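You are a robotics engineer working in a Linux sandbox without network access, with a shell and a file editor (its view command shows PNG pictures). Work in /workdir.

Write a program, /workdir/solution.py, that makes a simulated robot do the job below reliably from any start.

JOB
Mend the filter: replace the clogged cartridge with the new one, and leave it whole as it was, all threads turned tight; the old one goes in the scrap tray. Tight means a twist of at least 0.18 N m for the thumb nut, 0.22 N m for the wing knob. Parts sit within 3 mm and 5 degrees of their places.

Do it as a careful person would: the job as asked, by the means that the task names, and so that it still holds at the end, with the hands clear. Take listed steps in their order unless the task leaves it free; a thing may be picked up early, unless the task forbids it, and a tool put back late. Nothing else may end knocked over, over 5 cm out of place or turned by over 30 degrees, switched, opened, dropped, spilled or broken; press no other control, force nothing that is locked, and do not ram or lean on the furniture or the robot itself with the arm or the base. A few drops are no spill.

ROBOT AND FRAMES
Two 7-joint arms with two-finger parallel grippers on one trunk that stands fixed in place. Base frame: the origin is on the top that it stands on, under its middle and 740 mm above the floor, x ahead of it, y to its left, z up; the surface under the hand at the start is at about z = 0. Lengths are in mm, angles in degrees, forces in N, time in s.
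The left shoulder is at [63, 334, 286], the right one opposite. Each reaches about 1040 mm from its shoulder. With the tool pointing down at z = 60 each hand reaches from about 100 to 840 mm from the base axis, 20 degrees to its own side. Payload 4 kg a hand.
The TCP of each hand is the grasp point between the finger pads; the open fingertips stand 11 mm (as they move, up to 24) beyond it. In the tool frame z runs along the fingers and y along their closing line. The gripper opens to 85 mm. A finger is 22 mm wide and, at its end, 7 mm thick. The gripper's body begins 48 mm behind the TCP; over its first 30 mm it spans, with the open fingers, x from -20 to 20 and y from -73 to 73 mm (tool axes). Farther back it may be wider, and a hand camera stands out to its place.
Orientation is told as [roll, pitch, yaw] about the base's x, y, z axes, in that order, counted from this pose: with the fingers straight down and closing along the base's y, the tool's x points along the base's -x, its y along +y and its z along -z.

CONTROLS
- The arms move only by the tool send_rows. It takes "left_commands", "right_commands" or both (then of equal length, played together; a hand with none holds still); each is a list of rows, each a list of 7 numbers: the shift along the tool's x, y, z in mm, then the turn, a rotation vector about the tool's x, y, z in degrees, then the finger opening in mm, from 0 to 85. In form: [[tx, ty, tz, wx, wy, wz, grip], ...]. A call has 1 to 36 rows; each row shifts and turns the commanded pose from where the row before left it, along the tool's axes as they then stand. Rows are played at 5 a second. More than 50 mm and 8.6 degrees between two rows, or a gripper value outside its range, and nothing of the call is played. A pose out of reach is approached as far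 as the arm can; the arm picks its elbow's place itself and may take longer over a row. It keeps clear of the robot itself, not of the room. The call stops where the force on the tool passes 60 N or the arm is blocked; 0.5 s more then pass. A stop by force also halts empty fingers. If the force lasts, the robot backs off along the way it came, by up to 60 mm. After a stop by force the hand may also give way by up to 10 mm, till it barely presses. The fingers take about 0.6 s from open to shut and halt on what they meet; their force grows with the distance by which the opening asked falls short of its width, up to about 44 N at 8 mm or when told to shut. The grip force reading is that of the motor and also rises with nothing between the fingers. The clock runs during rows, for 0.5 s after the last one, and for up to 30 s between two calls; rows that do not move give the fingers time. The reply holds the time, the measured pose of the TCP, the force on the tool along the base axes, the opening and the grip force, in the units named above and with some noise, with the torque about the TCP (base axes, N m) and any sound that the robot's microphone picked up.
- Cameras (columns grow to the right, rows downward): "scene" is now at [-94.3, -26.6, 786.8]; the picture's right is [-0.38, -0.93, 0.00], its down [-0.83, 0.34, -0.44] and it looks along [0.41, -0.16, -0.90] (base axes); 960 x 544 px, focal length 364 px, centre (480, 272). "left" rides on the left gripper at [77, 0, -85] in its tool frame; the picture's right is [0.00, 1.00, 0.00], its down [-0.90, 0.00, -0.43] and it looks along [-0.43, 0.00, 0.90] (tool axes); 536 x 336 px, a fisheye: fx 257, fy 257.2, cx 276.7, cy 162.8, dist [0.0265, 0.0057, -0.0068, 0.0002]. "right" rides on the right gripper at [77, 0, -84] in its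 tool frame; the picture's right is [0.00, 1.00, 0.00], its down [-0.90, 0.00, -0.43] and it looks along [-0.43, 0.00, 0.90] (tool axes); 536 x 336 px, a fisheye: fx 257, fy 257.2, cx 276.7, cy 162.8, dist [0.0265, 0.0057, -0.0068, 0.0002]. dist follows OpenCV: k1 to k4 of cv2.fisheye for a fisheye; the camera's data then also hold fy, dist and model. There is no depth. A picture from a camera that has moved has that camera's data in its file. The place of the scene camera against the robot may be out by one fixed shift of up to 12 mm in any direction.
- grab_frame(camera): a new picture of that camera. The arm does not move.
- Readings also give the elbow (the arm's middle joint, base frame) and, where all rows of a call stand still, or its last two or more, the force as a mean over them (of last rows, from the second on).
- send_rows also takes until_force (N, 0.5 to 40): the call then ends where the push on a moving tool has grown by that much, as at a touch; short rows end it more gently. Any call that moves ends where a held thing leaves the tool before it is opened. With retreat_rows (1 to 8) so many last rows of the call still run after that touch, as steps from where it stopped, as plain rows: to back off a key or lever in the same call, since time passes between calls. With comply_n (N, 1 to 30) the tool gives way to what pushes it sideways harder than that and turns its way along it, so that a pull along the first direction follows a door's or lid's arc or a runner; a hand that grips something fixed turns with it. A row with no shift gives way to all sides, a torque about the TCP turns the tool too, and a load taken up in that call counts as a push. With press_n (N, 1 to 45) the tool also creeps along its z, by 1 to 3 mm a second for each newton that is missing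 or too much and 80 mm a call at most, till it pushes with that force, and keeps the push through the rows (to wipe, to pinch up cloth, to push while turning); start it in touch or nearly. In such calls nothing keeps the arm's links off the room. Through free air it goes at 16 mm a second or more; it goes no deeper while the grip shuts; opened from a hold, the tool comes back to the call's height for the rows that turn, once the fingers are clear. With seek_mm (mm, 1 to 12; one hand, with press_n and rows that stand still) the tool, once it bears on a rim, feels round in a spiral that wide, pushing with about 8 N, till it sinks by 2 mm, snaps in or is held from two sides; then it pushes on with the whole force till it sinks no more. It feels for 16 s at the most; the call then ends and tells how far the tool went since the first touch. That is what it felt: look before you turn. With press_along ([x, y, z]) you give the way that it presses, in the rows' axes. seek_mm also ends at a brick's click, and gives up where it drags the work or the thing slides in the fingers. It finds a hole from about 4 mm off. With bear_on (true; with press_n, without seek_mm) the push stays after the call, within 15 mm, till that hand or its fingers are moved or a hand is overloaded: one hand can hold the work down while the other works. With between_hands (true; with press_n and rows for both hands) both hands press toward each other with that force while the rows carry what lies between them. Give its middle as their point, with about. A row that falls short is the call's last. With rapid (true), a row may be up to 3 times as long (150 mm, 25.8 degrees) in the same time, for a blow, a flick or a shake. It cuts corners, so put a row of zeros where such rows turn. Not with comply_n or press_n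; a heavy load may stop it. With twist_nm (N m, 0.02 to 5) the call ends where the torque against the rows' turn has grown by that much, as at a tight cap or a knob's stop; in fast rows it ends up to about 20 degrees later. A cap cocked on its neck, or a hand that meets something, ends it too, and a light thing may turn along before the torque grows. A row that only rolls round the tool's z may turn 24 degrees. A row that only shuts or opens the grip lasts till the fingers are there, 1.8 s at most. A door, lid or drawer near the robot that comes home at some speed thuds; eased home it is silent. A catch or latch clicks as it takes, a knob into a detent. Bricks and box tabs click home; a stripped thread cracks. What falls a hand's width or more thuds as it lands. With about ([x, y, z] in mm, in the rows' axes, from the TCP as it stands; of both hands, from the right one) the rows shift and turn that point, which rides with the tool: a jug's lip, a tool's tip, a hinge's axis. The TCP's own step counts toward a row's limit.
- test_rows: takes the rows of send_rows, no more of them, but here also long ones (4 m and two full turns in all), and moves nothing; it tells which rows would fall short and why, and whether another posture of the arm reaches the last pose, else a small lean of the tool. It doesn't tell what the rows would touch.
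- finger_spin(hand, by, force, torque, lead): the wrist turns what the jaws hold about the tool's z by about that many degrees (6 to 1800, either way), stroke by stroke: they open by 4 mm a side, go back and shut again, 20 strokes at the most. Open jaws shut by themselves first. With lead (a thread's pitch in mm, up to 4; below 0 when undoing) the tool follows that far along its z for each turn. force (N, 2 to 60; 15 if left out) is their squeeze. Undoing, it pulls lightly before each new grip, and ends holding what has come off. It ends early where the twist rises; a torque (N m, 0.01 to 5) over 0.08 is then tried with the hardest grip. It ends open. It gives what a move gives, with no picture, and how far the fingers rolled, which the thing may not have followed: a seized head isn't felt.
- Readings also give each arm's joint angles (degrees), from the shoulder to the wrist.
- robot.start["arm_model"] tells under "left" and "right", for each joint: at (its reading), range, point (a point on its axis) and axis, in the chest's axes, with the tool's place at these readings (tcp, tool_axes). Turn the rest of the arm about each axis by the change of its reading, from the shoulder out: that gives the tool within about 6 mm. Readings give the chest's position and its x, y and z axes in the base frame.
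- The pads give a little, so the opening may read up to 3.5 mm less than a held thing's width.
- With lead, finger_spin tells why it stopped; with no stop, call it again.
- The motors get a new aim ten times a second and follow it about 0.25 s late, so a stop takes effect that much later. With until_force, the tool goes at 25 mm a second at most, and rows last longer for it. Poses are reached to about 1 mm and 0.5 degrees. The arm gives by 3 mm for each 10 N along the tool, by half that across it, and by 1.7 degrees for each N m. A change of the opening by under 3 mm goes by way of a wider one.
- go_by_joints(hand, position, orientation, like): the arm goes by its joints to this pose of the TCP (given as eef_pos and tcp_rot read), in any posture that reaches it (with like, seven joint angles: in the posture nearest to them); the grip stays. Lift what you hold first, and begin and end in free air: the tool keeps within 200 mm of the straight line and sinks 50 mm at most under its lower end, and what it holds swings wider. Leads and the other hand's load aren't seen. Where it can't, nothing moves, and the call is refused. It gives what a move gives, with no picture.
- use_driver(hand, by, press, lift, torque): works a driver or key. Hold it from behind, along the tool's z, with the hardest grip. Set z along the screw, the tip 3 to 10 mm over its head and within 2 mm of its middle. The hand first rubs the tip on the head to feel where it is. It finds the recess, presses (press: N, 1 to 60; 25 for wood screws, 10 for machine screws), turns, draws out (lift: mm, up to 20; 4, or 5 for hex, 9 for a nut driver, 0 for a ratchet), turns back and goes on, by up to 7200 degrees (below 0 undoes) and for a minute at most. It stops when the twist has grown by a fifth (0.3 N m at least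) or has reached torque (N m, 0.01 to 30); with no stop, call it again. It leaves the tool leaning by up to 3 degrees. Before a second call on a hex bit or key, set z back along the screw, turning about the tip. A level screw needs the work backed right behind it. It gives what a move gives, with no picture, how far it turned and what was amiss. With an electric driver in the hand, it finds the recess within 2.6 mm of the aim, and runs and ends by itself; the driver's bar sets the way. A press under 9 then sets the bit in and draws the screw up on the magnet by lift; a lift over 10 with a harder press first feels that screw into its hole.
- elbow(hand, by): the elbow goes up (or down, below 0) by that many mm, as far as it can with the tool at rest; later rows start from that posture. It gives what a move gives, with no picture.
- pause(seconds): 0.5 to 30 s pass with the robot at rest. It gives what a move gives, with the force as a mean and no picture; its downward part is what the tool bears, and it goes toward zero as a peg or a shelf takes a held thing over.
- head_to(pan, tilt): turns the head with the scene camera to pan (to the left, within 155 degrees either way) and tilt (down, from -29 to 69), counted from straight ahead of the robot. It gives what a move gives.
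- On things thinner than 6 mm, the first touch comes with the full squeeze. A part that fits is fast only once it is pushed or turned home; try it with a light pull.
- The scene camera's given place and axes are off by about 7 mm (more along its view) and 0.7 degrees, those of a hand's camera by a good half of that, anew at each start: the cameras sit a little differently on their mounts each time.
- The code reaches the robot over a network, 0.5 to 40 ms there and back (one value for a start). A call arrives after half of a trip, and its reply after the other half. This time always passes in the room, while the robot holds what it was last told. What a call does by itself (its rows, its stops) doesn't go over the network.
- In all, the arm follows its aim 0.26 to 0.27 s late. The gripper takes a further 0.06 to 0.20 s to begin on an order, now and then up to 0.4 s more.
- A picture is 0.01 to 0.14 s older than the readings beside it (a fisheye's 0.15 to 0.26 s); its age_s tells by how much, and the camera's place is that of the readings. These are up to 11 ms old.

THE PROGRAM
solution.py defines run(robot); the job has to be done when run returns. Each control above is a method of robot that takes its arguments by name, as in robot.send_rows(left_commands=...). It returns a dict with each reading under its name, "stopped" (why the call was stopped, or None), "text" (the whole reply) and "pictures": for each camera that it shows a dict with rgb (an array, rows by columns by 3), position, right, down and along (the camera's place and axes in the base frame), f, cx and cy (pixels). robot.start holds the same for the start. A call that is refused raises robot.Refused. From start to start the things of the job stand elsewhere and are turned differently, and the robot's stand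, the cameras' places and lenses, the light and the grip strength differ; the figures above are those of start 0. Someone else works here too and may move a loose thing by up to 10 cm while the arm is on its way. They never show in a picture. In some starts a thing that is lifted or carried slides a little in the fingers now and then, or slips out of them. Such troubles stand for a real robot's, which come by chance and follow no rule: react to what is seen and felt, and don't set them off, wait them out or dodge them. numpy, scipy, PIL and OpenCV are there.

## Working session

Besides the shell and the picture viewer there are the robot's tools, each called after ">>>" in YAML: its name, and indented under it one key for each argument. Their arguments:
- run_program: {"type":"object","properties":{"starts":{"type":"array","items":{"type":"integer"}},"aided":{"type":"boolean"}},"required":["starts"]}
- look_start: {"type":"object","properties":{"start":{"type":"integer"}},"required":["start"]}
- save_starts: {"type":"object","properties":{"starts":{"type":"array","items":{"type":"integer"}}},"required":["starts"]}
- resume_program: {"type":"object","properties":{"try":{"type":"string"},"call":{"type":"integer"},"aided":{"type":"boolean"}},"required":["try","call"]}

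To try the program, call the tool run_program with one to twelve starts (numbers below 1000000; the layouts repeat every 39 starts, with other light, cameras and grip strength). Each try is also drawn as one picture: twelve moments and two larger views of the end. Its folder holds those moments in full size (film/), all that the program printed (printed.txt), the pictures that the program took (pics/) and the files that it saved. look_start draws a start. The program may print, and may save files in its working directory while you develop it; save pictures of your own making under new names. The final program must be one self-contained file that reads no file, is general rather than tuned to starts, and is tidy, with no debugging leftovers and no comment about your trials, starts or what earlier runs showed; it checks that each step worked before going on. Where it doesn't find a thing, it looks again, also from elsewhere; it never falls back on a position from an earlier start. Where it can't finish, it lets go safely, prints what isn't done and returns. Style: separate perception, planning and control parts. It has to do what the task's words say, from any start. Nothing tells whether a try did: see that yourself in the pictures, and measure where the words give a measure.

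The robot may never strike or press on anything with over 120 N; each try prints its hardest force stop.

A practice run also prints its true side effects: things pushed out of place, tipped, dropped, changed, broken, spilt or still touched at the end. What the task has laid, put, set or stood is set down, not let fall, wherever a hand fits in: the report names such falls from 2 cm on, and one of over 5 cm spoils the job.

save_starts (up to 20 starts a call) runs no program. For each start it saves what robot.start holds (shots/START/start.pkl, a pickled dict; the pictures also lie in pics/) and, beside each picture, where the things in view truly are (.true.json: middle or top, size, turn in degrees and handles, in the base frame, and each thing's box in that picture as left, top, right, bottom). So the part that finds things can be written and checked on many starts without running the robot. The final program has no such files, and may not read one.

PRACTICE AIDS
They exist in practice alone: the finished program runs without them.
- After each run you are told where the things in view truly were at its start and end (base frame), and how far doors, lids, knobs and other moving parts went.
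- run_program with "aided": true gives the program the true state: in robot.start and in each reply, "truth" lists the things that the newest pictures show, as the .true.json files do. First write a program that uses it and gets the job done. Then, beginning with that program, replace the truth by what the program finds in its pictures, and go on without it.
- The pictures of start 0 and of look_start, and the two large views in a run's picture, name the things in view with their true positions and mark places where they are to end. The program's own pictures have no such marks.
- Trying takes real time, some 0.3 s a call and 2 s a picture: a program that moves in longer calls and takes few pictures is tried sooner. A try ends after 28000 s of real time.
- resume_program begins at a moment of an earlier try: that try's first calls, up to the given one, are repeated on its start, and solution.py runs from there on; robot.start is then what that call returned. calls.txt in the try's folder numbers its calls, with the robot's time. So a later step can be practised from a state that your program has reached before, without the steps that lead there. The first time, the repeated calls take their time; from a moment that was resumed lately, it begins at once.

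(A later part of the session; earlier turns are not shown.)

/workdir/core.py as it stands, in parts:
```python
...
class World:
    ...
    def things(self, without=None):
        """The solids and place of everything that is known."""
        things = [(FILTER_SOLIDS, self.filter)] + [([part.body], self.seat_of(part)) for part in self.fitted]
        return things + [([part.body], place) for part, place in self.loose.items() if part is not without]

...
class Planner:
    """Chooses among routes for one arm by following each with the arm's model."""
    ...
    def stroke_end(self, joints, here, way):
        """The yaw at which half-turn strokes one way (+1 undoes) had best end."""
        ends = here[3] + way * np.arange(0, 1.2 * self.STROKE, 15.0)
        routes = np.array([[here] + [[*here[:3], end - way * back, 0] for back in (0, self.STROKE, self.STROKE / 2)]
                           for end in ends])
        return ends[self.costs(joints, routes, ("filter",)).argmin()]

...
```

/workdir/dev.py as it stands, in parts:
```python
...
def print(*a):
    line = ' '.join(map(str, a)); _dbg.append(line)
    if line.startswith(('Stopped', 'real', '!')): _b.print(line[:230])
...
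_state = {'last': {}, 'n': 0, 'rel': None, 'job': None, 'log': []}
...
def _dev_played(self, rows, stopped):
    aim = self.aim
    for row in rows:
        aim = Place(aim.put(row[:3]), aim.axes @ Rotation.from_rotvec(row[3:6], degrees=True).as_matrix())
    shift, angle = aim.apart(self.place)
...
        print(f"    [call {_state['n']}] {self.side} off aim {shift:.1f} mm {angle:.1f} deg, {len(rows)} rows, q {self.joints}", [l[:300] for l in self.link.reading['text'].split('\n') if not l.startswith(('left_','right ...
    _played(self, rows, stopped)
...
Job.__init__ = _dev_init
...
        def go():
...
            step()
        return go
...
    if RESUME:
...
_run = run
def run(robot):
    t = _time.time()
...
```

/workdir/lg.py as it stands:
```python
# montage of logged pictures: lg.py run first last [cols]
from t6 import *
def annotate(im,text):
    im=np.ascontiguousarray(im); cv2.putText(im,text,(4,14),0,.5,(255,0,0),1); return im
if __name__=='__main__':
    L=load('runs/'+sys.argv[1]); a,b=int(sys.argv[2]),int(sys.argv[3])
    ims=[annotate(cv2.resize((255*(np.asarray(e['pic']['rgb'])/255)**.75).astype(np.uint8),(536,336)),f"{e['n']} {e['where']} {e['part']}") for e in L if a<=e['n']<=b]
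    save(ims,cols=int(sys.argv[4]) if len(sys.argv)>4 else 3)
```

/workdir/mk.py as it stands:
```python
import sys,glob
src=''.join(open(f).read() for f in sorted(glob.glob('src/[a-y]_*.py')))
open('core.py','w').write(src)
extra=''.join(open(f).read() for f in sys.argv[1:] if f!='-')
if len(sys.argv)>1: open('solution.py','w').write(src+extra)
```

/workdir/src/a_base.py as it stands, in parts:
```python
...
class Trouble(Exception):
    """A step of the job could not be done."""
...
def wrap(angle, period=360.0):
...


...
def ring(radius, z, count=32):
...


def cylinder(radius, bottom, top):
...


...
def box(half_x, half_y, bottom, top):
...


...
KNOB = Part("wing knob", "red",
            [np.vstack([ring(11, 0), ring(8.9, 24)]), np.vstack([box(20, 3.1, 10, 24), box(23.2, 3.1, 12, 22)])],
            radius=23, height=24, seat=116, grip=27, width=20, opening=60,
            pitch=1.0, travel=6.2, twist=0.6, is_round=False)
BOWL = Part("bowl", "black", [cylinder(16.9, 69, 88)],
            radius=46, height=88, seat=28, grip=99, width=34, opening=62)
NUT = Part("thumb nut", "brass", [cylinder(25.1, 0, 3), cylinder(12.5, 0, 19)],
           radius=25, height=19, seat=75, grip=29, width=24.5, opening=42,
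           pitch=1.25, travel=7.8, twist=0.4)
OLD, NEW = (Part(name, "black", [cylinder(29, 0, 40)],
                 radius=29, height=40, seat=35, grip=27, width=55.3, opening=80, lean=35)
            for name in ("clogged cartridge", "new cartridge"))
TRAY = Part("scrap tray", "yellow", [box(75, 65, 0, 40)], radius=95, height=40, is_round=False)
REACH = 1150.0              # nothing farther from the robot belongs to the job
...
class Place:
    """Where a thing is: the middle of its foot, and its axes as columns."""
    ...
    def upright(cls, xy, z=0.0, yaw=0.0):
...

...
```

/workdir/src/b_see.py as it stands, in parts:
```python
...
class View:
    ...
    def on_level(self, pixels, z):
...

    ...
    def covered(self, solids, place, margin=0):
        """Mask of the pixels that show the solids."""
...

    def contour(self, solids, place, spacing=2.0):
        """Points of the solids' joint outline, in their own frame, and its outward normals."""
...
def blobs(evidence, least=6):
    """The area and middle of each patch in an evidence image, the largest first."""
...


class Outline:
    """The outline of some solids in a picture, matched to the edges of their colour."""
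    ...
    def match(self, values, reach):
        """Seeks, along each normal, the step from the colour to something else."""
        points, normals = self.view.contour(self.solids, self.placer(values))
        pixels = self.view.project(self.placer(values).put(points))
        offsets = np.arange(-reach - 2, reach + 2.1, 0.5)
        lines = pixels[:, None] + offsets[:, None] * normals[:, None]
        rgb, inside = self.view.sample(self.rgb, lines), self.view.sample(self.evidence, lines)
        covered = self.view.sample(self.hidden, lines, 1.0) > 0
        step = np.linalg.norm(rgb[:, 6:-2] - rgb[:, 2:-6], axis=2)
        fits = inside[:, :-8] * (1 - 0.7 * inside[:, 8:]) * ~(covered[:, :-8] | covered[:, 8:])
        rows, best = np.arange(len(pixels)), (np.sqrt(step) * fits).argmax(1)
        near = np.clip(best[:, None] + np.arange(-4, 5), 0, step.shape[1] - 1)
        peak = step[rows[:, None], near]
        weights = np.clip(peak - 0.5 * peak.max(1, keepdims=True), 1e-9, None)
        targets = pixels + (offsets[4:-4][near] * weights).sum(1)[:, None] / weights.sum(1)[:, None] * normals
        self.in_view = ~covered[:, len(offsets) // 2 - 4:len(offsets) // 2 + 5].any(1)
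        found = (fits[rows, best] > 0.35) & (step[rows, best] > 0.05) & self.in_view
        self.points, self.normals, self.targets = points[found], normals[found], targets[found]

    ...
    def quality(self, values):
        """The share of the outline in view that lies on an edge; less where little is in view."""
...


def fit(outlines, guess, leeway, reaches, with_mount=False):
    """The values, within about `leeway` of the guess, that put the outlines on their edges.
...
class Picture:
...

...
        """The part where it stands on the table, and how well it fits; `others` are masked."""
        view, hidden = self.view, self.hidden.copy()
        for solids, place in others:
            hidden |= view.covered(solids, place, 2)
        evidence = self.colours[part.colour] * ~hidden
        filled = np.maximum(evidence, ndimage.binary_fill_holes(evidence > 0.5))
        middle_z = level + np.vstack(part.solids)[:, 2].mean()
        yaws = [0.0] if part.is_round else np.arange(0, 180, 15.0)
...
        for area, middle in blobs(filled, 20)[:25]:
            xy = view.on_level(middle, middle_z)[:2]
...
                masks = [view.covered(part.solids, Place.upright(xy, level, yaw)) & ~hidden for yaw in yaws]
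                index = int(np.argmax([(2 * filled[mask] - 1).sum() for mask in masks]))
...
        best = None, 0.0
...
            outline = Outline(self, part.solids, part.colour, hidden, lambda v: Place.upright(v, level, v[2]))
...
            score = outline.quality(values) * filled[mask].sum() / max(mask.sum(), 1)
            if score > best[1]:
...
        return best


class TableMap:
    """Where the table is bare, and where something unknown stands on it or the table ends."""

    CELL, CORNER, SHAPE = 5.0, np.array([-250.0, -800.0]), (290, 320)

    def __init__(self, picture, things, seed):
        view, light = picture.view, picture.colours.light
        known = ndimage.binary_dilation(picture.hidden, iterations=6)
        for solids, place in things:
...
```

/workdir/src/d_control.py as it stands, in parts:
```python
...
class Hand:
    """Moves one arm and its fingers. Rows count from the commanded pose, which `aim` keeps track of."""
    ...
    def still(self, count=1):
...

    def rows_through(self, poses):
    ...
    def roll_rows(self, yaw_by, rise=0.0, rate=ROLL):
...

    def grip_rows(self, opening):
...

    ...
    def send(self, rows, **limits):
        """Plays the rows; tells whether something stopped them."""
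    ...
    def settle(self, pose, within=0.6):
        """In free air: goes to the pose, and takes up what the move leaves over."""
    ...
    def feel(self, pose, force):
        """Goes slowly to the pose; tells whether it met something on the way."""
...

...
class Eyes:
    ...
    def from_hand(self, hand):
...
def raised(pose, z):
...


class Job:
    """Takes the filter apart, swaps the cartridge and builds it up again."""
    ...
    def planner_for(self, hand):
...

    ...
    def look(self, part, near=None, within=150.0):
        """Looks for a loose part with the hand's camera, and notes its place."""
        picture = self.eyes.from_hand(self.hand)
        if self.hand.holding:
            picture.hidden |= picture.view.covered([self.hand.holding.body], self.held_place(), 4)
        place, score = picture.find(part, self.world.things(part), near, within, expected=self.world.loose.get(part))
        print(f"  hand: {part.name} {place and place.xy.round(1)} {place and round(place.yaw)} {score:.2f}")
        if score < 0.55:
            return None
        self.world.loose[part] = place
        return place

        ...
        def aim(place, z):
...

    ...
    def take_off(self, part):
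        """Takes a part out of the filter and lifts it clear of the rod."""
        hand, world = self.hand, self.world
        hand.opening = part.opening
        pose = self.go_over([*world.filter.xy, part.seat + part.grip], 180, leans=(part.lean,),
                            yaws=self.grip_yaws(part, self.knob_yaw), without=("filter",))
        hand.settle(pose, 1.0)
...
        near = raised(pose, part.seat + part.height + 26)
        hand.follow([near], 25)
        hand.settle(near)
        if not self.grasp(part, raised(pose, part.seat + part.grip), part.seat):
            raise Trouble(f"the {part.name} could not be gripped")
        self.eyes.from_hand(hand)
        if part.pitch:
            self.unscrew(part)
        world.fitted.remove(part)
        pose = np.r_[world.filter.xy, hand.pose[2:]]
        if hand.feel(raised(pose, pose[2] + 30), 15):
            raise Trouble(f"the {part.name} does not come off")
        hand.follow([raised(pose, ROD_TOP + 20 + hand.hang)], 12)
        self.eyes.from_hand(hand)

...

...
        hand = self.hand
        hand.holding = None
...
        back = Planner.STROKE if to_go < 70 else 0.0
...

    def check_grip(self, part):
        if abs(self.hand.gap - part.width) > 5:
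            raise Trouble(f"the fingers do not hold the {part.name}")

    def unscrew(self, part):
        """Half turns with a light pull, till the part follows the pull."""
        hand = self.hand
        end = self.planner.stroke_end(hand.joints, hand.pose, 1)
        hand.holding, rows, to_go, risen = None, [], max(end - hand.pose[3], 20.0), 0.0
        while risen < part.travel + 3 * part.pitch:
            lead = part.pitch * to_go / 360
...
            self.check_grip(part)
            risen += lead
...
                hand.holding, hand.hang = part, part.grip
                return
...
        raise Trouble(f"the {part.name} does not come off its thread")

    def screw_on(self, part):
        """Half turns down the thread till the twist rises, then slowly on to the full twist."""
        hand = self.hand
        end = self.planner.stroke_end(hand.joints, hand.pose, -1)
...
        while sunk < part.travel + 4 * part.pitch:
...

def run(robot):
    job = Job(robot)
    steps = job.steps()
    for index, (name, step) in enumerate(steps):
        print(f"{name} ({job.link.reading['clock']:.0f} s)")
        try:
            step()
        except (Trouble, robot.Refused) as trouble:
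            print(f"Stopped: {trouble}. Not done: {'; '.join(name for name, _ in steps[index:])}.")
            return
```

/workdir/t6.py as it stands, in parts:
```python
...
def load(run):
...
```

```bash
cd /workdir; python3 - <<'EOF'
s=open('src/a_base.py').read()
s=s.replace('[np.vstack([ring(11, 0), ring(9, 24)]), np.vstack([box(20, 3, 8, 24), box(22.5, 3, 10, 22)])]','\n            [np.vstack([ring(11, 0), ring(8.9, 24)]), np.vstack([box(20, 3.1, 10, 24), box(23.2, 3.1, 12, 22)])]').replace('"red", \n','"red",\n')
s=s.replace('[cylinder(17, 72, 88)]','[cylinder(16.9, 69, 88)]').replace('cylinder(24.5, 0, 3)','cylinder(25.1, 0, 3)').replace('[cylinder(28, 0, 40)]','[cylinder(29, 0, 40)]').replace('radius=28, height=40','radius=29, height=40')
open('src/a_base.py','w').write(s)

s=open('src/b_see.py').read()
a=s.index('    def find(self, part, others'); b=s.index('class TableMap')
s=s[:a]+'''    def find(self, part, others, near=None, within=REACH, level=0.0, expected=None):
        """The part where it stands on the table, and how well it fits; `others` are masked."""
        view, hidden = self.view, self.hidden.copy()
        for solids, place in others:
            hidden |= view.covered(solids, place, 2)
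        evidence = self.colours[part.colour] * ~hidden
        filled = np.maximum(evidence, ndimage.binary_fill_holes(evidence > 0.5))
        middle_z = level + np.vstack(part.solids)[:, 2].mean()
        yaws = [0.0] if part.is_round else np.arange(0, 180, 15.0)
        guesses = [(*expected.xy, expected.yaw)] if expected else []
        for area, middle in blobs(filled, 20)[:25]:
            xy = view.on_level(middle, middle_z)[:2]
            if np.linalg.norm(xy - (0 if near is None else near)) < within:
                masks = [view.covered(part.solids, Place.upright(xy, level, yaw)) & ~hidden for yaw in yaws]
                index = int(np.argmax([(2 * filled[mask] - 1).sum() for mask in masks]))
                if 0.4 < area / max(masks[index].sum(), 1) < 2.5:
                    guesses.append((*xy, yaws[index]))
        best = None, 0.0
        for guess in guesses:
            outline = Outline(self, part.solids, part.colour, hidden, lambda v: Place.upright(v, level, v[2]))
            reach = float(np.clip(np.sqrt(view.covered(part.solids, outline.placer(guess)).sum()) / 5, 3, 14))
            values = fit([outline], guess, 100.0, (reach, reach, 3, 2))
            mask = view.covered(part.solids, outline.placer(values)) & ~hidden
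            score = outline.quality(values) * filled[mask].sum() / max(mask.sum(), 1)
            if score > best[1]:
                best = outline.placer(values), score
        return best


'''+s[b:]
s=s.replace('''        points, normals = self.view.contour(self.solids, self.placer(values))
''','''        points, normals = self.view.contour(self.solids, self.placer(values))
''')
open('src/b_see.py','w').write(s)

s=open('src/d_control.py').read()
s=s.replace("picture.find(part, self.world.things(part), near, within)","picture.find(part, self.world.things(part), near, within, expected=self.world.loose.get(part))")
a=s.index('    def regrip_rows(self'); b=s.index('def run(robot):')
s=s[:a]+'''    def regrip(self, part, z, end, way):
        """Lets go, centres on the rod and goes back half a turn if need be.
        Gives the rows that grip again, and how far the stroke then has to go."""
        hand = self.hand
        hand.holding = None
        centred = np.array([*self.world.filter.xy, z, hand.pose[3], 0.0])
        to_go = wrap(way * (end - centred[3]) - 90) + 90
        back = Planner.STROKE if to_go < 70 else 0.0
        hand.send(hand.grip_rows(part.opening) + hand.rows_through([centred]) + hand.roll_rows(-way * back))
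        hand.aim.origin += 0.7 * (hand.position - hand.aim.origin)
        centred[3] = hand.pose[3]
        return hand.rows_through([centred]) + hand.grip_rows(0), to_go + back

    def check_grip(self, part):
        if abs(self.hand.gap - part.width) > 5:
            raise Trouble(f"the fingers do not hold the {part.name}")

    def unscrew(self, part):
        """Half turns with a light pull, till the part follows the pull."""
        hand = self.hand
        end = self.planner.stroke_end(hand.joints, hand.pose, 1)
        hand.holding, rows, to_go, risen = None, [], max(end - hand.pose[3], 20.0), 0.0
        while risen < part.travel + 3 * part.pitch:
            lead = part.pitch * to_go / 360
            pull = 2.5 * min(to_go / 180, 1) if risen + lead > 0.7 * part.travel else 0.0
            hand.send(rows + hand.roll_rows(to_go, lead + pull) + hand.still(3 if pull else 0))
            self.check_grip(part)
            risen += lead
            print(f"  risen {risen:.2f} z {hand.position.round(1)} F {hand.force} gap {hand.gap}")
            if pull and hand.force[2] > -3 and not hand.feel(raised(hand.pose, hand.pose[2] + 7), 7):
                hand.holding, hand.hang = part, part.grip
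                return
            rows, to_go = self.regrip(part, part.seat + part.grip + min(risen, part.travel), end, 1)
        raise Trouble(f"the {part.name} does not come off its thread")

    def screw_on(self, part):
        """Half turns down the thread till the twist rises, then slowly on to the full twist."""
        hand = self.hand
        end = self.planner.stroke_end(hand.joints, hand.pose, -1)
        hand.holding, rows, to_go, sunk = None, [], max(hand.pose[3] - end, 20.0), 0.0
        while sunk < part.travel + 4 * part.pitch:
            yaw = hand.pose[3]
            near_seat = sunk > part.travel - 0.8 * part.pitch
            rows += hand.roll_rows(-to_go, -part.pitch * to_go / 360 - 0.8, 12 if near_seat else Hand.ROLL)
            met = hand.send(rows, twist_nm=0.2)
            self.check_grip(part)
            sunk += part.pitch * (wrap(yaw - hand.pose[3] - 120) + 120) / 360
            print(f"  sunk {sunk:.2f} z {hand.position.round(1)} F {hand.force} T {hand.torque} gap {hand.gap} {met}")
            rows, to_go = self.regrip(part, part.seat + part.grip + max(part.travel - sunk, 0.0), end, -1)
            if met and sunk > part.travel - 1.2 * part.pitch:
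                hand.send(rows)
                yaw = hand.pose[3]
                tight = hand.send(hand.roll_rows(-min(to_go, 100), 0, 3), twist_nm=part.twist)
                print(f"  tight {tight} after {wrap(yaw - hand.pose[3]):.0f} gap {hand.gap}", hand.torque)
                if tight:
                    return
                rows, to_go = self.regrip(part, part.seat + part.grip, end, -1)
        raise Trouble(f"the {part.name} does not turn tight")


'''+s[b:]
s=s.replace('''        hand.settle(pose, 1.0)
        self.eyes.from_hand(hand)
        near = raised(pose, part.seat + part.height + 26)''','''        hand.settle(pose, 1.0)
        self.look(TRAY)
        near = raised(pose, part.seat + part.height + 26)''')
open('src/d_control.py','w').write(s)

s=open('dev.py').read()
s=s.replace("if not stopped and (shift > 4 or angle > 2):","if not stopped and (shift > 6 or angle > 2.5):")
s=s.replace("_run = run\n",'''_steps = Job.steps
def _dev_steps(self):
    def wrap_step(index, step):
        def go():
            if self.hand:
                W = self.world
                _pk.dump(dict(n=_state['n'], side=self.hand.side, mount=self.eyes.mount, shift=self.eyes.scene_shift, knob_yaw=self.knob_yaw,
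                    filter=(W.filter.origin, W.filter.axes), table=W.table.__dict__, fitted=[p.name for p in W.fitted],
                    loose={p.name: (q.origin, q.axes) for p, q in W.loose.items()}, opening=self.hand.opening, last=_state['last']), open(f'state{index}.pkl', 'wb'))
                print(f'    [state{index} saved after call {_state["n"]}]')
            step()
        return go
    steps = [(name, wrap_step(i, step)) for i, (name, step) in enumerate(_steps(self))]
    if RESUME:
        S = _pk.load(open(f'/workdir/runs/{RESUME[0]}/state{RESUME[1]}.pkl', 'rb')); W = self.world
        P = {p.name: p for p in (KNOB, BOWL, NUT, OLD, NEW, TRAY)}
        self.hand = self.hands[S['side'] == 'right']; self.hand.opening = S['opening']
        self.eyes.mount, self.eyes.scene_shift, self.knob_yaw = S['mount'], S['shift'], S['knob_yaw']
        W.filter = Place(*S['filter']); W.table = TableMap.__new__(TableMap); W.table.__dict__.update(S['table'])
        W.fitted = {P[n] for n in S['fitted']}; W.loose = {P[n]: Place(*q) for n, q in S['loose'].items()}
        self.planner = self.planner_for(self.hand); _state['n'] = S['n']; _state['last'].update(S['last'])
        steps = steps[RESUME[1]:RESUME[2]]
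    return steps
Job.steps = _dev_steps
RESUME = None
_run = run
''')
open('dev.py','w').write(s)
EOF
python3 mk.py dev.py; python3 -c "import solution"
```

```text
(no output)
```

>>> run_program:
  starts: [0,1,2,3,4,6]
  aided: true

```text
start 0: the program ran to its end; ended at 664 s after 365 calls; force stops 0; side effects: none; picture: runs/028_start0/film.png
truly, at the start (base frame, mm): new cartridge middle [389.0, -147.0, 20.0], turned -105.0 degrees; filter bowl middle [215.0, 0.0, 72.0], turned -90.0 degrees; thumb nut middle [215.0, 0.0, 84.0], turned -90.0 degrees; wing knob middle [215.0, 0.0, 128.0], turned -90.0 degrees; clogged cartridge middle [215.0, 0.0, 55.0], turned -90.0 degrees; scrap tray top [270.0, -320.0, 4.0], turned -90.0 degrees; leaflet middle [579.0, -115.0, 133.0], turned -89.0 degrees; scrap tray middle [270.0, -320.0, 20.0], turned -90.0 degrees
truly, at the end (base frame, mm): new cartridge middle [215.0, 1.0, 55.0], turned -29.0 degrees; filter bowl middle [282.0, 87.0, 48.0], turned -49.0 degrees; thumb nut middle [215.0, 0.0, 84.0], turned -114.0 degrees; wing knob middle [156.0, -159.0, 12.0], turned -74.0 degrees; clogged cartridge middle [270.0, -318.0, 24.0], turned -46.0 degrees; scrap tray top [270.0, -320.0, 4.0], turned -90.0 degrees; leaflet middle [579.0, -115.0, 133.0], turned -89.0 degrees; scrap tray middle [270.0, -320.0, 20.0], turned -90.0 degrees
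Stopped: the bowl could not be picked up. Not done: fit the bowl; turn the wing knob tight; draw back.
real time 1083 calls 365

start 1: the program ran to its end; ended at 477 s after 236 calls; force stops 0; side effects: filter nut is still touched; picture: runs/028_start1/film.png
truly, at the start (base frame, mm): new cartridge middle [139.0, -63.0, 20.0], turned -36.0 degrees; filter bowl middle [215.0, 100.0, 72.0], turned -90.0 degrees; thumb nut middle [215.0, 100.0, 84.0], turned -90.0 degrees; wing knob middle [215.0, 100.0, 128.0], turned -90.0 degrees; clogged cartridge middle [215.0, 100.0, 55.0], turned -90.0 degrees; scrap tray top [270.0, -220.0, 4.0], turned -90.0 degrees; leaflet middle [528.0, 110.0, 133.0], turned -92.0 degrees; scrap tray middle [270.0, -220.0, 20.0], turned -90.0 degrees
truly, at the end (base frame, mm): new cartridge middle [215.0, 101.0, 55.0], turned -141.0 degrees; filter bowl middle [215.0, 291.0, 44.0], turned -119.0 degrees; thumb nut middle [215.0, 100.0, 92.0], turned -67.0 degrees; wing knob middle [273.0, -60.0, 12.0], turned -104.0 degrees; clogged cartridge middle [269.0, -218.0, 24.0], turned 46.0 degrees; scrap tray top [270.0, -220.0, 4.0], turned -90.0 degrees; leaflet middle [528.0, 110.0, 133.0], turned -92.0 degrees; scrap tray middle [270.0, -220.0, 20.0], turned -90.0 degrees
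Stopped: the thumb nut does not go down. Not done: turn the thumb nut tight; fit the bowl; turn the wing knob tight; draw back.
real time 754 calls 236

start 2: the program ran to its end; ended at 720 s after 368 calls; force stops 0; side effects: none; picture: runs/028_start2/film.png
truly, at the start (base frame, mm): new cartridge middle [299.0, -164.0, 20.0], turned -22.0 degrees; filter bowl middle [215.0, 0.0, 72.0], turned -90.0 degrees; thumb nut middle [215.0, 0.0, 84.0], turned -90.0 degrees; wing knob middle [215.0, 0.0, 128.0], turned -90.0 degrees; clogged cartridge middle [215.0, 0.0, 55.0], turned -90.0 degrees; scrap tray top [270.0, -320.0, 4.0], turned -90.0 degrees; leaflet middle [631.0, 102.0, 133.0], turned -99.0 degrees; scrap tray middle [270.0, -320.0, 20.0], turned -90.0 degrees
truly, at the end (base frame, mm): new cartridge middle [214.0, 0.0, 55.0], turned -36.0 degrees; filter bowl middle [215.0, -1.0, 72.0], turned -74.0 degrees; thumb nut middle [215.0, 0.0, 84.0], turned -127.0 degrees; wing knob middle [215.0, 0.0, 128.0], turned -90.0 degrees; clogged cartridge middle [272.0, -318.0, 24.0], turned -45.0 degrees; scrap tray top [270.0, -320.0, 4.0], turned -90.0 degrees
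real time 1143 calls 368

start 3: the program ran to its end; ended at 389 s after 193 calls; force stops 0; side effects: filter old is still touched; picture: runs/028_start3/film.png
truly, at the start (base frame, mm): new cartridge middle [114.0, -84.0, 20.0], turned 131.0 degrees; filter bowl middle [165.0, 50.0, 72.0], turned -90.0 degrees; thumb nut middle [165.0, 50.0, 84.0], turned -90.0 degrees; wing knob middle [165.0, 50.0, 128.0], turned -90.0 degrees; clogged cartridge middle [165.0, 50.0, 55.0], turned -90.0 degrees; scrap tray top [220.0, -270.0, 4.0], turned -90.0 degrees; leaflet middle [517.0, -69.0, 133.0], turned -99.0 degrees
truly, at the end (base frame, mm): new cartridge middle [114.0, -84.0, 20.0], turned 131.0 degrees; filter bowl middle [390.0, 319.0, 44.0], turned -29.0 degrees; thumb nut middle [286.0, 5.0, 10.0], turned -37.0 degrees; wing knob middle [306.0, 103.0, 12.0], turned -35.0 degrees; clogged cartridge middle [36.0, 52.0, 253.0], turned -1.0 degrees; scrap tray top [220.0, -270.0, 4.0], turned -90.0 degrees; scrap tray middle [220.0, -270.0, 20.0], turned -90.0 degrees
Stopped: there is no safe way for the arm. Not done: put the clogged cartridge in the scrap tray; fit the new cartridge; turn the thumb nut tight; fit the bowl; turn the wing knob tight; draw back.
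real time 603 calls 193

start 4: the program ran to its end; ended at 454 s after 212 calls; force stops 0; side effects: filter old is still touched; picture: runs/028_start4/film.png
truly, at the start (base frame, mm): new cartridge middle [162.0, -46.0, 20.0], turned -128.0 degrees; filter bowl middle [165.0, 100.0, 72.0], turned -90.0 degrees; thumb nut middle [165.0, 100.0, 84.0], turned -90.0 degrees; wing knob middle [165.0, 100.0, 128.0], turned -90.0 degrees; clogged cartridge middle [165.0, 100.0, 55.0], turned -90.0 degrees; scrap tray top [220.0, -220.0, 4.0], turned -90.0 degrees; leaflet middle [586.0, 111.0, 133.0], turned -89.0 degrees; scrap tray middle [220.0, -220.0, 20.0], turned -90.0 degrees
truly, at the end (base frame, mm): new cartridge middle [162.0, -46.0, 20.0], turned -128.0 degrees; filter bowl middle [328.0, -36.0, 44.0], turned -90.0 degrees; thumb nut middle [347.0, 206.0, 10.0], turned 8.0 degrees; wing knob middle [315.0, 100.0, 12.0], turned -37.0 degrees; clogged cartridge middle [221.0, -212.0, 253.0], turned 114.0 degrees; scrap tray top [220.0, -220.0, 4.0], turned -90.0 degrees; scrap tray middle [220.0, -220.0, 20.0], turned -90.0 degrees
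Stopped: the scrap tray could not be reached. Not done: put the clogged cartridge in the scrap tray; fit the new cartridge; turn the thumb nut tight; fit the bowl; turn the wing knob tight; draw back.
real time 722 calls 212

start 6: the program ran to its end; ended at 371 s after 168 calls; force stops 0; side effects: filter old is still touched; picture: runs/028_start6/film.png
truly, at the start (base frame, mm): new cartridge middle [659.0, 60.0, 20.0], turned -165.0 degrees; filter bowl middle [600.0, -85.0, 72.0], turned 0.0 degrees; thumb nut middle [600.0, -85.0, 84.0], turned 0.0 degrees; wing knob middle [600.0, -85.0, 128.0], turned 0.0 degrees; clogged cartridge middle [600.0, -85.0, 55.0], turned 0.0 degrees; scrap tray top [920.0, -30.0, 4.0], turned 0.0 degrees; leaflet middle [544.0, 310.0, 133.0], turned -16.0 degrees
truly, at the end (base frame, mm): new cartridge middle [659.0, 60.0, 20.0], turned -165.0 degrees; filter bowl middle [421.0, -150.0, 44.0], turned 1.0 degrees; thumb nut middle [549.0, 57.0, 10.0], turned 22.0 degrees; wing knob middle [574.0, -233.0, 12.0], turned 32.0 degrees; clogged cartridge middle [923.0, -30.0, 253.0], turned 62.0 degrees; scrap tray top [920.0, -30.0, 4.0], turned 0.0 degrees; scrap tray middle [920.0, -30.0, 20.0], turned 0.0 degrees; leaflet middle [544.0, 310.0, 133.0], turned -16.0 degrees
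Stopped: there is no safe way for the arm. Not done: put the clogged cartridge in the scrap tray; fit the new cartridge; turn the thumb nut tight; fit the bowl; turn the wing knob tight; draw back.
real time 548 calls 168
```

```bash
cd /workdir; sed -n '/fit the new/,$p' runs/028_start0/debug.txt | cut -c1-170
```

```text
fit the new cartridge (375 s)
    [state5 saved after call 184]
  route to [ 392. -145.   27.] yaw 165 lean 35 cost 321
  hand: new cartridge [ 387.9 -146.3] 19 0.99
  hand: new cartridge [ 387.9 -146. ] 20 0.99
    [call 201 t=396.9] in hand new cartridge: [-2.4  0.4 -7.3  0. ] tcp z 67.3 gap 56.6
  route to [215.   1.  62.] yaw -120 lean 35 cost 86
    [call 205 t=407.2] in hand new cartridge: [-0.9 -2.4 -7.1  0. ] tcp z 177.1 gap 56.6
    [call 206 t=408.2] in hand new cartridge: [-2.7  0.2 -7.3  0. ] tcp z 177.3 gap 56.6
  new cartridge stops 0.0 over its place
turn the thumb nut tight (420 s)
    [state6 saved after call 218]
  route to [ 272. -158.   29.] yaw 120 lean 0 cost 23
  hand: thumb nut [ 272.7 -157.8] 0 0.93
  hand: thumb nut [ 272.5 -157.4] 0 0.95
    [call 235 t=441.0] in hand thumb nut: [ -2.7  -0.2 -18.5   0. ] tcp z 69.5 gap 25.1
  route to [215.   1. 104.] yaw 120 lean 0 cost 6
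  thumb nut stops -0.3 over its place
  sunk 0.21 z [215.6   1.2 110.7] F [ 3.3  1.5 -1.6] T [ 0.01 -0.16  0.01] gap 25.1 False
  sunk 0.83 z [214.1  -1.2 110.6] F [-1.6 -2.8  0.8] T [-0.11  0.    0.02] gap 23.4 False
  sunk 1.46 z [214.2  -0.8 110.4] F [-4.5 -0.3 -0.2] T [-0.07  0.06  0.03] gap 23.9 False
  sunk 2.08 z [214.4  -0.8 108.8] F [-3.1 -1.1 -0.7] T [-0.14 -0.03  0.  ] gap 23.6 False
  sunk 2.71 z [214.8  -0.3 108.9] F [-2.7  0.3  1.8] T [ 0.01 -0.14  0.  ] gap 23.6 False
  sunk 3.33 z [214.1  -1.2 108.9] F [-1.9 -3.9  1.6] T [-0.1   0.03  0.03] gap 23.9 False
  sunk 3.96 z [214.2  -0.9 107.9] F [-0.3 -2.2  0.7] T [-0.11  0.04 -0.02] gap 23.6 False
  sunk 4.58 z [214.4  -0.9 107.4] F [-2.7 -2.6 -0.2] T [-0.07 -0.15  0.04] gap 23.8 False
  sunk 5.21 z [214.7  -0.8 107.4] F [-1.   1.9  5.5] T [-0.07 -0.12  0.03] gap 23.5 False
  sunk 5.83 z [214.5  -0.5 106.4] F [-0.7 -2.6  1.1] T [-0.17 -0.21 -0.05] gap 23.4 False
  sunk 6.46 z [213.9  -1.5 105.1] F [-0.8 -5.6 -0.1] T [-0.11 -0.08 -0.01] gap 23.5 False
  sunk 7.08 z [214.3  -0.7 104.3] F [ 0.3 -2.6  0.8] T [-0.21 -0.14  0.  ] gap 23.7 False
  sunk 7.60 z [215.   -0.4 103.7] F [-0.5  0.2  0.4] T [ 0.06 -0.13 -0.45] gap 23.7 True
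  tight True after 1 gap 23.7 [ 0.   -0.09 -0.37]
fit the bowl (555 s)
    [state7 saved after call 280]
  route to [350. 161.  99.] yaw 179 lean 0 cost 14
  hand: bowl [349.3 160. ] -4 0.97
  hand: bowl [349.2 160.3] -6 0.95
    [call 297 t=576.2] in hand filter bowl: [ -2.    0.1 -54.1   0. ] tcp z 138.1 gap 33.0
  route to [215.   1. 127.] yaw 134 lean 0 cost 10
    [call 300 send_rows] stopped=stopped in row 11 (left hand): the held thing left the tool; the commanded pose is now the measured one heard=thud []
    [call 300 t=580.4] in hand filter bowl: [ -60.2  -83.1 -200.8   87. ] tcp z 248.8 gap 0.1
  the bowl slipped from the fingers
  route to [215.   1. 260.] yaw 120 lean 20 cost 9
  hand: bowl [699.4  56.9] 9 0.39
  route to [345.   1. 260.] yaw 135 lean 20 cost 6
  hand: bowl [-136.2  -74.2] 11 0.29
  route to [215. 131. 260.] yaw 135 lean 20 cost 6
  hand: bowl [-276.4   55.1] 8 0.28
  route to [ 85.   1. 260.] yaw 105 lean 20 cost 11
  hand: bowl [241.8  53.8] -58 0.82
  route to [242.  54.  99.] yaw 60 lean 0 cost 23
  hand: bowl [247.7  48.5] 19 0.69
  hand: bowl [248.6  43.9] -67 0.33
  route to [248.  48.  99.] yaw 60 lean 0 cost 14
  hand: bowl [248.4  48.3] 41 0.72
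  hand: bowl [247.8  44.3] 9 0.33
  route to [248.  48.  99.] yaw 60 lean 0 cost 14
  hand: bowl [248.4  48.1] 96 0.72
  hand: bowl [247.6  44.5] -1 0.34
  route to [248.  48.  99.] yaw 60 lean 0 cost 15
  hand: bowl [248.6  48.2] 49 0.71
  hand: bowl [247.4  44.1] 125 0.40
  route to [249.  48.  99.] yaw 60 lean 0 cost 14
  hand: bowl [249.   48.4] 50 0.72
  hand: bowl [247.1  44.5] 127 0.44
  route to [249.  48.  99.] yaw 60 lean 0 cost 14
  hand: bowl [249.   47.9] -7 0.73
  hand: bowl [246.9  44.6] 81 0.43
Stopped: the bowl could not be picked up. Not done: fit the bowl; turn the wing knob tight; draw back.
real time 1083 calls 365
```

```bash
cd /workdir; for s in 0 1 2 3 4 6; do echo == $s; grep "in hand\|MOVED\|off aim\|filter \[\|stopped\|stops\|tight \|scene\|tray" runs/028_start$s/debug.txt | grep -v "MOVED.*tilt [01] " | sed 's/^ *//; s/tcp //' | cut -c1-150 | awk 'NR<=34' ; done
```

```text
== 0
scene: scrap tray [ 269. -310.] 0.77
scene: new cartridge [ 386. -136.] 0.86
filter [215.03   0.67] knob 90.1 mount [1.79 1.19 1.32 0.2  0.21 0.  ] 0.92
scene: scrap tray [ 275. -319.] 0.77
scene: new cartridge [ 392. -145.] 0.86
hand: scrap tray None None 0.00
[call 33 t=61.5] in hand wing knob: [ -1.1  -0.1 -14.9   0. ] z 142.9 gap 20.1
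[call 61 t=160.2] in hand wing knob: [  0.7   0.1 -14.1   0. ] z 188.1 gap 19.7
hand: scrap tray None None 0.00
[call 84 t=191.6] in hand filter bowl: [ -0.7   0.3 -55.6   0. ] z 127.6 gap 32.7
hand: scrap tray None None 0.00
[call 112 t=225.3] in hand thumb nut: [ -0.6   0.  -20.5   0. ] z 104.5 gap 25.8
[call 142 t=320.0] in hand thumb nut: [  1.4  -0.1 -19.5   0. ] z 180.5 gap 25.2
put the clogged cartridge in the scrap tray (335 s)
hand: scrap tray [ 270.3 -321.8] 90 0.56
[call 165 t=352.3] in hand clogged cartridge: [-0.4 -0.4 -6.6  0. ] z 61.6 gap 54.3
hand: scrap tray [ 270.5 -316.8] 90 0.68
[call 201 t=396.9] in hand new cartridge: [-2.4  0.4 -7.3  0. ] z 67.3 gap 56.6
[call 205 t=407.2] in hand new cartridge: [-0.9 -2.4 -7.1  0. ] z 177.1 gap 56.6
[call 206 t=408.2] in hand new cartridge: [-2.7  0.2 -7.3  0. ] z 177.3 gap 56.6
new cartridge stops 0.0 over its place
turn the thumb nut tight (420 s)
[call 235 t=441.0] in hand thumb nut: [ -2.7  -0.2 -18.5   0. ] z 69.5 gap 25.1
thumb nut stops -0.3 over its place
tight True after 1 gap 23.7 [ 0.   -0.09 -0.37]
[call 297 t=576.2] in hand filter bowl: [ -2.    0.1 -54.1   0. ] z 138.1 gap 33.0
[call 300 send_rows] stopped=stopped in row 11 (left hand): the held thing left the tool; the commanded pose is now the measured one heard=thud []
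[call 300 t=580.4] in hand filter bowl: [ -60.2  -83.1 -200.8   87. ] z 248.8 gap 0.1
== 1
scene: scrap tray [ 260. -214.] 0.75
scene: new cartridge [128. -58.] 0.90
filter [215.36 100.3 ] knob 89.8 mount [-3.98 -1.21 -2.41  0.26 -0.44  0.19] 0.91
scene: scrap tray [ 271. -218.] 0.75
scene: new cartridge [140. -62.] 0.90
hand: scrap tray [ 272.4 -225.7] 90 0.70
[call 29 t=64.1] in hand wing knob: [ -0.    0.1 -14.6   0. ] z 142.6 gap 20.0
hand: scrap tray [ 273.7 -224.9] 91 0.43
[call 82 t=201.4] in hand filter bowl: [ -0.   -0.3 -55.1   0. ] z 127.1 gap 32.8
hand: scrap tray [ 270.9 -225.2] 90 0.88
[call 109 t=236.4] in hand thumb nut: [  1.   -0.1 -19.7   0. ] z 103.7 gap 25.4
put the clogged cartridge in the scrap tray (354 s)
hand: scrap tray None None 0.00
[call 161 t=370.4] in hand clogged cartridge: [-0.3 -0.3 -6.5  0. ] z 61.5 gap 54.5
hand: scrap tray [ 269.7 -218.2] 91 0.76
[call 193 t=414.2] in hand new cartridge: [-1.2 -0.3 -6.9  0. ] z 66.9 gap 56.1
[call 196 t=424.1] in hand new cartridge: [ 0.5  0.2 -7.   7. ] z 191.0 gap 56.1
[call 197 t=426.1] in hand new cartridge: [-1.8 -0.4 -7.7  1. ] z 177.7 gap 56.1
new cartridge stops 0.1 over its place
turn the thumb nut tight (438 s)
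[call 224 t=456.7] in hand thumb nut: [ -0.3   0.2 -19.5   0. ] z 69.5 gap 23.7
[call 235 t=470.2] in hand thumb nut: [ -0.6  -0.1 -23.2   0. ] z 115.2 gap 23.7
thumb nut stops 3.1 over its place
[call 236 send_rows] stopped=stopped in row 4 (right hand): it sank and bears again, or is held from two sides; the commanded pose is now the measured
thumb nut stops 2.9 over its place
== 2
scene: scrap tray [ 263. -307.] 0.62
scene: new cartridge [ 292. -153.] 0.90
filter [215.     0.55] knob 90.0 mount [-5.28 -1.62 -8.16  0.16 -0.28  0.25] 0.93
scene: scrap tray [ 272. -317.] 0.66
scene: new cartridge [ 300. -163.] 0.90
hand: scrap tray None None 0.00
[call 31 t=61.8] in hand wing knob: [ -1.   -0.1 -14.7   0. ] z 142.7 gap 20.1
[call 64 t=163.0] in hand wing knob: [  0.9  -0.2 -14.2   0. ] z 177.2 gap 18.5
hand: scrap tray None None 0.00
[call 81 t=185.6] in hand filter bowl: [ -0.8   0.4 -54.8   0. ] z 126.8 gap 33.9
hand: scrap tray None None 0.00
[call 108 t=219.4] in hand thumb nut: [ -1.2   0.2 -20.2   0. ] z 104.2 gap 25.3
[call 136 t=313.2] in hand thumb nut: [  0.6  -0.2 -19.6   0. ] z 151.6 gap 23.6
put the clogged cartridge in the scrap tray (332 s)
hand: scrap tray [ 270.6 -321.3] 90 0.51
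[call 162 t=349.9] in hand clogged cartridge: [-0.5  0.4 -6.6  0. ] z 61.6 gap 54.5
hand: scrap tray [ 270.5 -317.1] 90 0.78
[call 196 t=391.1] in hand new cartridge: [-1.1  0.5 -6.7  0. ] z 66.7 gap 55.7
new cartridge stops -0.1 over its place
turn the thumb nut tight (409 s)
[call 225 t=427.1] in hand thumb nut: [ -1.7   0.1 -19.8   0. ] z 68.8 gap 24.9
thumb nut stops 48.2 over its place
[call 240 send_rows] stopped=stopped in row 4 (left hand): it sank and bears again, or is held from two sides; the commanded pose is now the measured 
thumb nut stops -0.3 over its place
tight True after 4 gap 24.0 [ 0.02 -0.01  0.08]
[call 286 t=558.2] in hand filter bowl: [ -1.4   0.5 -54.1   0. ] z 138.1 gap 31.9
bowl stops -0.2 over its place
turn the wing knob tight (578 s)
[call 320 t=594.4] in hand wing knob: [ -0.3   0.2 -15.8   0. ] z 67.8 gap 20.2
wing knob stops 0.1 over its place
tight True after 30 gap 18.6 [-0.05 -0.04  0.03]
== 3
scene: scrap tray [ 219. -256.] 0.43
scene: new cartridge [112. -73.] 0.87
filter [165.    50.52] knob 90.7 mount [-2.41  0.99  3.04 -0.54 -0.11  0.59] 0.92
scene: scrap tray [ 219. -264.] 0.43
scene: new cartridge [112. -82.] 0.87
hand: scrap tray None None 0.00
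[call 33 t=58.0] in hand wing knob: [ -1.    0.1 -14.5   0. ] z 142.5 gap 19.9
[call 63 t=158.0] in hand wing knob: [  0.8  -0.  -14.5   1. ] z 178.5 gap 20.0
hand: scrap tray None None 0.00
[call 90 t=191.4] in hand filter bowl: [ -0.1  -0.2 -55.5   0. ] z 127.5 gap 32.8
hand: scrap tray None None 0.00
[call 117 t=225.2] in hand thumb nut: [ -0.7  -0.1 -19.4   0. ] z 103.4 gap 25.9
[call 145 t=317.2] in hand thumb nut: [  1.9   0.1 -19.9   0. ] z 150.9 gap 23.4
put the clogged cartridge in the scrap tray (334 s)
hand: scrap tray None None 0.00
[call 173 t=358.3] in hand clogged cartridge: [-0.7  0.3 -6.9  0. ] z 61.9 gap 56.3
[call 179 t=371.1] in hand clogged cartridge: [-1.1  0.7 -6.5 15. ] z 260.5 gap 56.3
[call 180 t=372.1] in hand clogged cartridge: [ 1.2 -0.3 -6.2 15. ] z 260.2 gap 56.3
hand: scrap tray None None 0.00
hand: scrap tray [ 208.2 -262.9] 1 0.44
hand: scrap tray None None 0.00
hand: scrap tray [ 223.5 -268.9] 91 0.56
Stopped: there is no safe way for the arm. Not done: put the clogged cartridge in the scrap tray; fit the new cartridge; turn the thumb nut tight; fit
== 4
scene: scrap tray [ 222. -222.] 0.83
scene: new cartridge [163. -47.] 0.92
filter [165.66  99.74] knob 90.1 mount [-1.3   1.08 -6.16  0.16 -0.13  0.63] 0.93
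scene: scrap tray [ 221. -224.] 0.83
scene: new cartridge [162. -49.] 0.92
hand: scrap tray None None 0.00
[call 31 t=67.9] in hand wing knob: [  0.4   0.1 -14.5   0. ] z 142.5 gap 19.8
hand: scrap tray None None 0.00
[call 82 t=199.6] in hand filter bowl: [ -0.1   0.4 -54.    0. ] z 126.0 gap 32.7
hand: scrap tray None None 0.00
[call 110 t=235.1] in hand thumb nut: [  0.5   0.1 -19.7   0. ] z 103.7 gap 24.9
put the clogged cartridge in the scrap tray (344 s)
hand: scrap tray None None 0.00
[call 167 t=365.1] in hand clogged cartridge: [ 0.3  0.1 -7.2  0. ] z 62.2 gap 56.4
[call 173 t=379.4] in hand clogged cartridge: [-0.3  1.2 -7.5  9. ] z 191.5 gap 55.9
hand: scrap tray [ 223.5 -222.3] 90 0.26
[call 179 t=389.9] in hand clogged cartridge: [-0.4  3.5 -6.2 16. ] z 260.2 gap 55.9
[call 180 t=390.6] in hand clogged cartridge: [ 4.1 -0.  -6.1 15. ] z 259.1 gap 55.9
hand: scrap tray [ 221. -217.] 90 0.80
[call 183 t=396.3] in hand clogged cartridge: [-0.3 -0.1 -7.2  9. ] z 148.2 gap 55.9
hand: scrap tray [ 223.6 -218.5] 90 0.29
[call 186 t=402.8] in hand clogged cartridge: [-0.3  3.4 -6.4 16. ] z 259.4 gap 55.9
[call 187 t=403.8] in hand clogged cartridge: [ 3.4  0.1 -6.1 16. ] z 259.1 gap 55.9
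hand: scrap tray [ 221.3 -217.1] 90 0.92
[call 189 t=408.5] in hand clogged cartridge: [ 0.2 -0.8 -7.1  9. ] z 149.1 gap 55.9
hand: scrap tray [ 223.4 -217.9] 90 0.26
[call 192 t=415.3] in hand clogged cartridge: [-0.5  3.6 -6.7 15. ] z 258.7 gap 55.9
[call 193 t=416.4] in hand clogged cartridge: [ 3.5 -0.4 -5.8 15. ] z 258.8 gap 55.9
hand: scrap tray [ 221.3 -217.2] 90 0.81
[call 195 t=421.3] in hand clogged cartridge: [ 0.1 -1.2 -7.7  9. ] z 148.7 gap 55.9
hand: scrap tray [ 223.3 -218.6] 90 0.31
[call 198 t=428.1] in hand clogged cartridge: [-0.3  3.8 -6.7 16. ] z 258.7 gap 55.9
[call 199 t=429.1] in hand clogged cartridge: [ 3.9 -0.3 -6.6 16. ] z 258.6 gap 55.9
hand: scrap tray [ 221.1 -217.5] 90 0.81
== 6
scene: scrap tray [912. -24.] 0.80
scene: new cartridge [649.  65.] 0.86
filter [599.59 -84.96] knob -0.3 mount [-5.08  1.41  2.27  0.74 -0.11 -0.07] 0.92
scene: scrap tray [925. -32.] 0.80
scene: new cartridge [662.  57.] 0.86
hand: scrap tray None None 0.00
[call 29 t=61.0] in hand wing knob: [ -0.6  -0.  -15.3   0. ] z 143.3 gap 19.7
hand: scrap tray None None 0.00
[call 80 t=191.9] in hand filter bowl: [ -0.4   0.5 -54.9   0. ] z 126.9 gap 32.8
hand: scrap tray None None 0.00
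[call 104 t=223.0] in hand thumb nut: [ -0.2  -0.1 -19.9   0. ] z 103.9 gap 24.4
[call 138 t=329.4] in hand thumb nut: [ -1.   -0.  -18.3   0. ] z 43.3 gap 23.6
put the clogged cartridge in the scrap tray (336 s)
hand: scrap tray [921.8 -32. ] -1 0.66
[call 155 t=352.6] in hand clogged cartridge: [-0.3  0.3 -7.2  0. ] z 62.2 gap 56.4
[call 162 t=364.1] in hand clogged cartridge: [-1.7 -0.6 -7.2 10. ] z 151.2 gap 56.4
hand: scrap tray [916.7 -29.5] -1 0.25
[call 166 t=370.4] in hand clogged cartridge: [-2.2 -0.7 -6.4 15. ] z 260.4 gap 56.4
hand: scrap tray None None 0.00
Stopped: there is no safe way for the arm. Not done: put the clogged cartridge in the scrap tray; fit the new cartridge; turn the thumb nut tight; fit
```

```bash
cd /workdir; sed -n '/fit the bowl/,$p' runs/028_start2/debug.txt | cut -c1-150; python3 mk.py; python3 lg.py 028_start0 295 345 4
```

```text
fit the bowl (541 s)
    [state7 saved after call 272]
  route to [351. 161.  99.] yaw 132 lean 0 cost 25
  hand: bowl [350.7 161.4] -25 0.99
  hand: bowl [350.6 161.6] 11 1.00
    [call 286 t=558.2] in hand filter bowl: [ -1.4   0.5 -54.1   0. ] tcp z 138.1 gap 31.9
  route to [215.   1. 127.] yaw 132 lean 0 cost 10
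  bowl stops -0.2 over its place
turn the wing knob tight (578 s)
    [state8 saved after call 305]
  route to [361.  28.  27.] yaw 144 lean 0 cost 11
  hand: wing knob [361.   27.9] 143 0.68
  hand: wing knob [361.1  27.5] 143 0.79
    [call 320 t=594.4] in hand wing knob: [ -0.3   0.2 -15.8   0. ] tcp z 67.8 gap 20.2
  route to [215.   1. 143.] yaw 128 lean 0 cost 8
  wing knob stops 0.1 over its place
  sunk 0.25 z [215.    0.  149.6] F [-2.7  0.4 -1.4] T [-0.06 -0.02  0.03] gap 20.2 False
  sunk 0.75 z [214.   -0.7 147.6] F [-3.6 -0.9  0.3] T [-0.12  0.05  0.04] gap 20.1 False
  sunk 1.25 z [214.3  -0.4 148.3] F [-1.9 -0.4  4.5] T [-0.13 -0.02  0.02] gap 20.1 False
  sunk 1.75 z [ 2.146e+02 -2.000e-01  1.474e+02] F [-2.8 -1.   0.2] T [-0.03 -0.05  0.02] gap 20.1 False
  sunk 2.25 z [214.2  -0.6 146.8] F [-1.5 -2.3  0.2] T [-0.12 -0.06  0.01] gap 19.8 False
  sunk 2.75 z [2.149e+02 1.000e-01 1.463e+02] F [-0.9  1.6  2.7] T [-0.04 -0.1  -0.06] gap 20.1 False
  sunk 3.25 z [214.7  -0.7 145.6] F [-0.3 -2.6  2. ] T [-0.14 -0.12 -0.04] gap 19.9 False
  sunk 3.75 z [214.4  -0.3 145.1] F [ 0.8 -3.3  1.4] T [-0.01 -0.08  0.03] gap 19.9 False
  sunk 4.25 z [214.9  -0.  145.4] F [-1.3 -0.1  3.9] T [-0.04 -0.05  0.04] gap 20.0 False
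  sunk 4.75 z [214.   -0.4 144.5] F [ 0.8 -4.9  3.2] T [-0.14 -0.09  0.01] gap 19.9 False
  sunk 5.25 z [214.3  -0.3 143.3] F [-2.2 -0.9  1.6] T [-0.14 -0.03  0.02] gap 20.1 False
  sunk 5.75 z [214.1  -0.8 142.9] F [-2.5 -1.4  1.2] T [-0.14 -0.04  0.02] gap 20.2 False
  sunk 6.10 z [215.    0.9 142.6] F [-0.6 -0.6  0.4] T [ 0.02 -0.24 -0.23] gap 18.7 True
  tight True after 30 gap 18.6 [-0.05 -0.04  0.03]
draw back (715 s)
    [state9 saved after call 366]
real time 1143 calls 368
```

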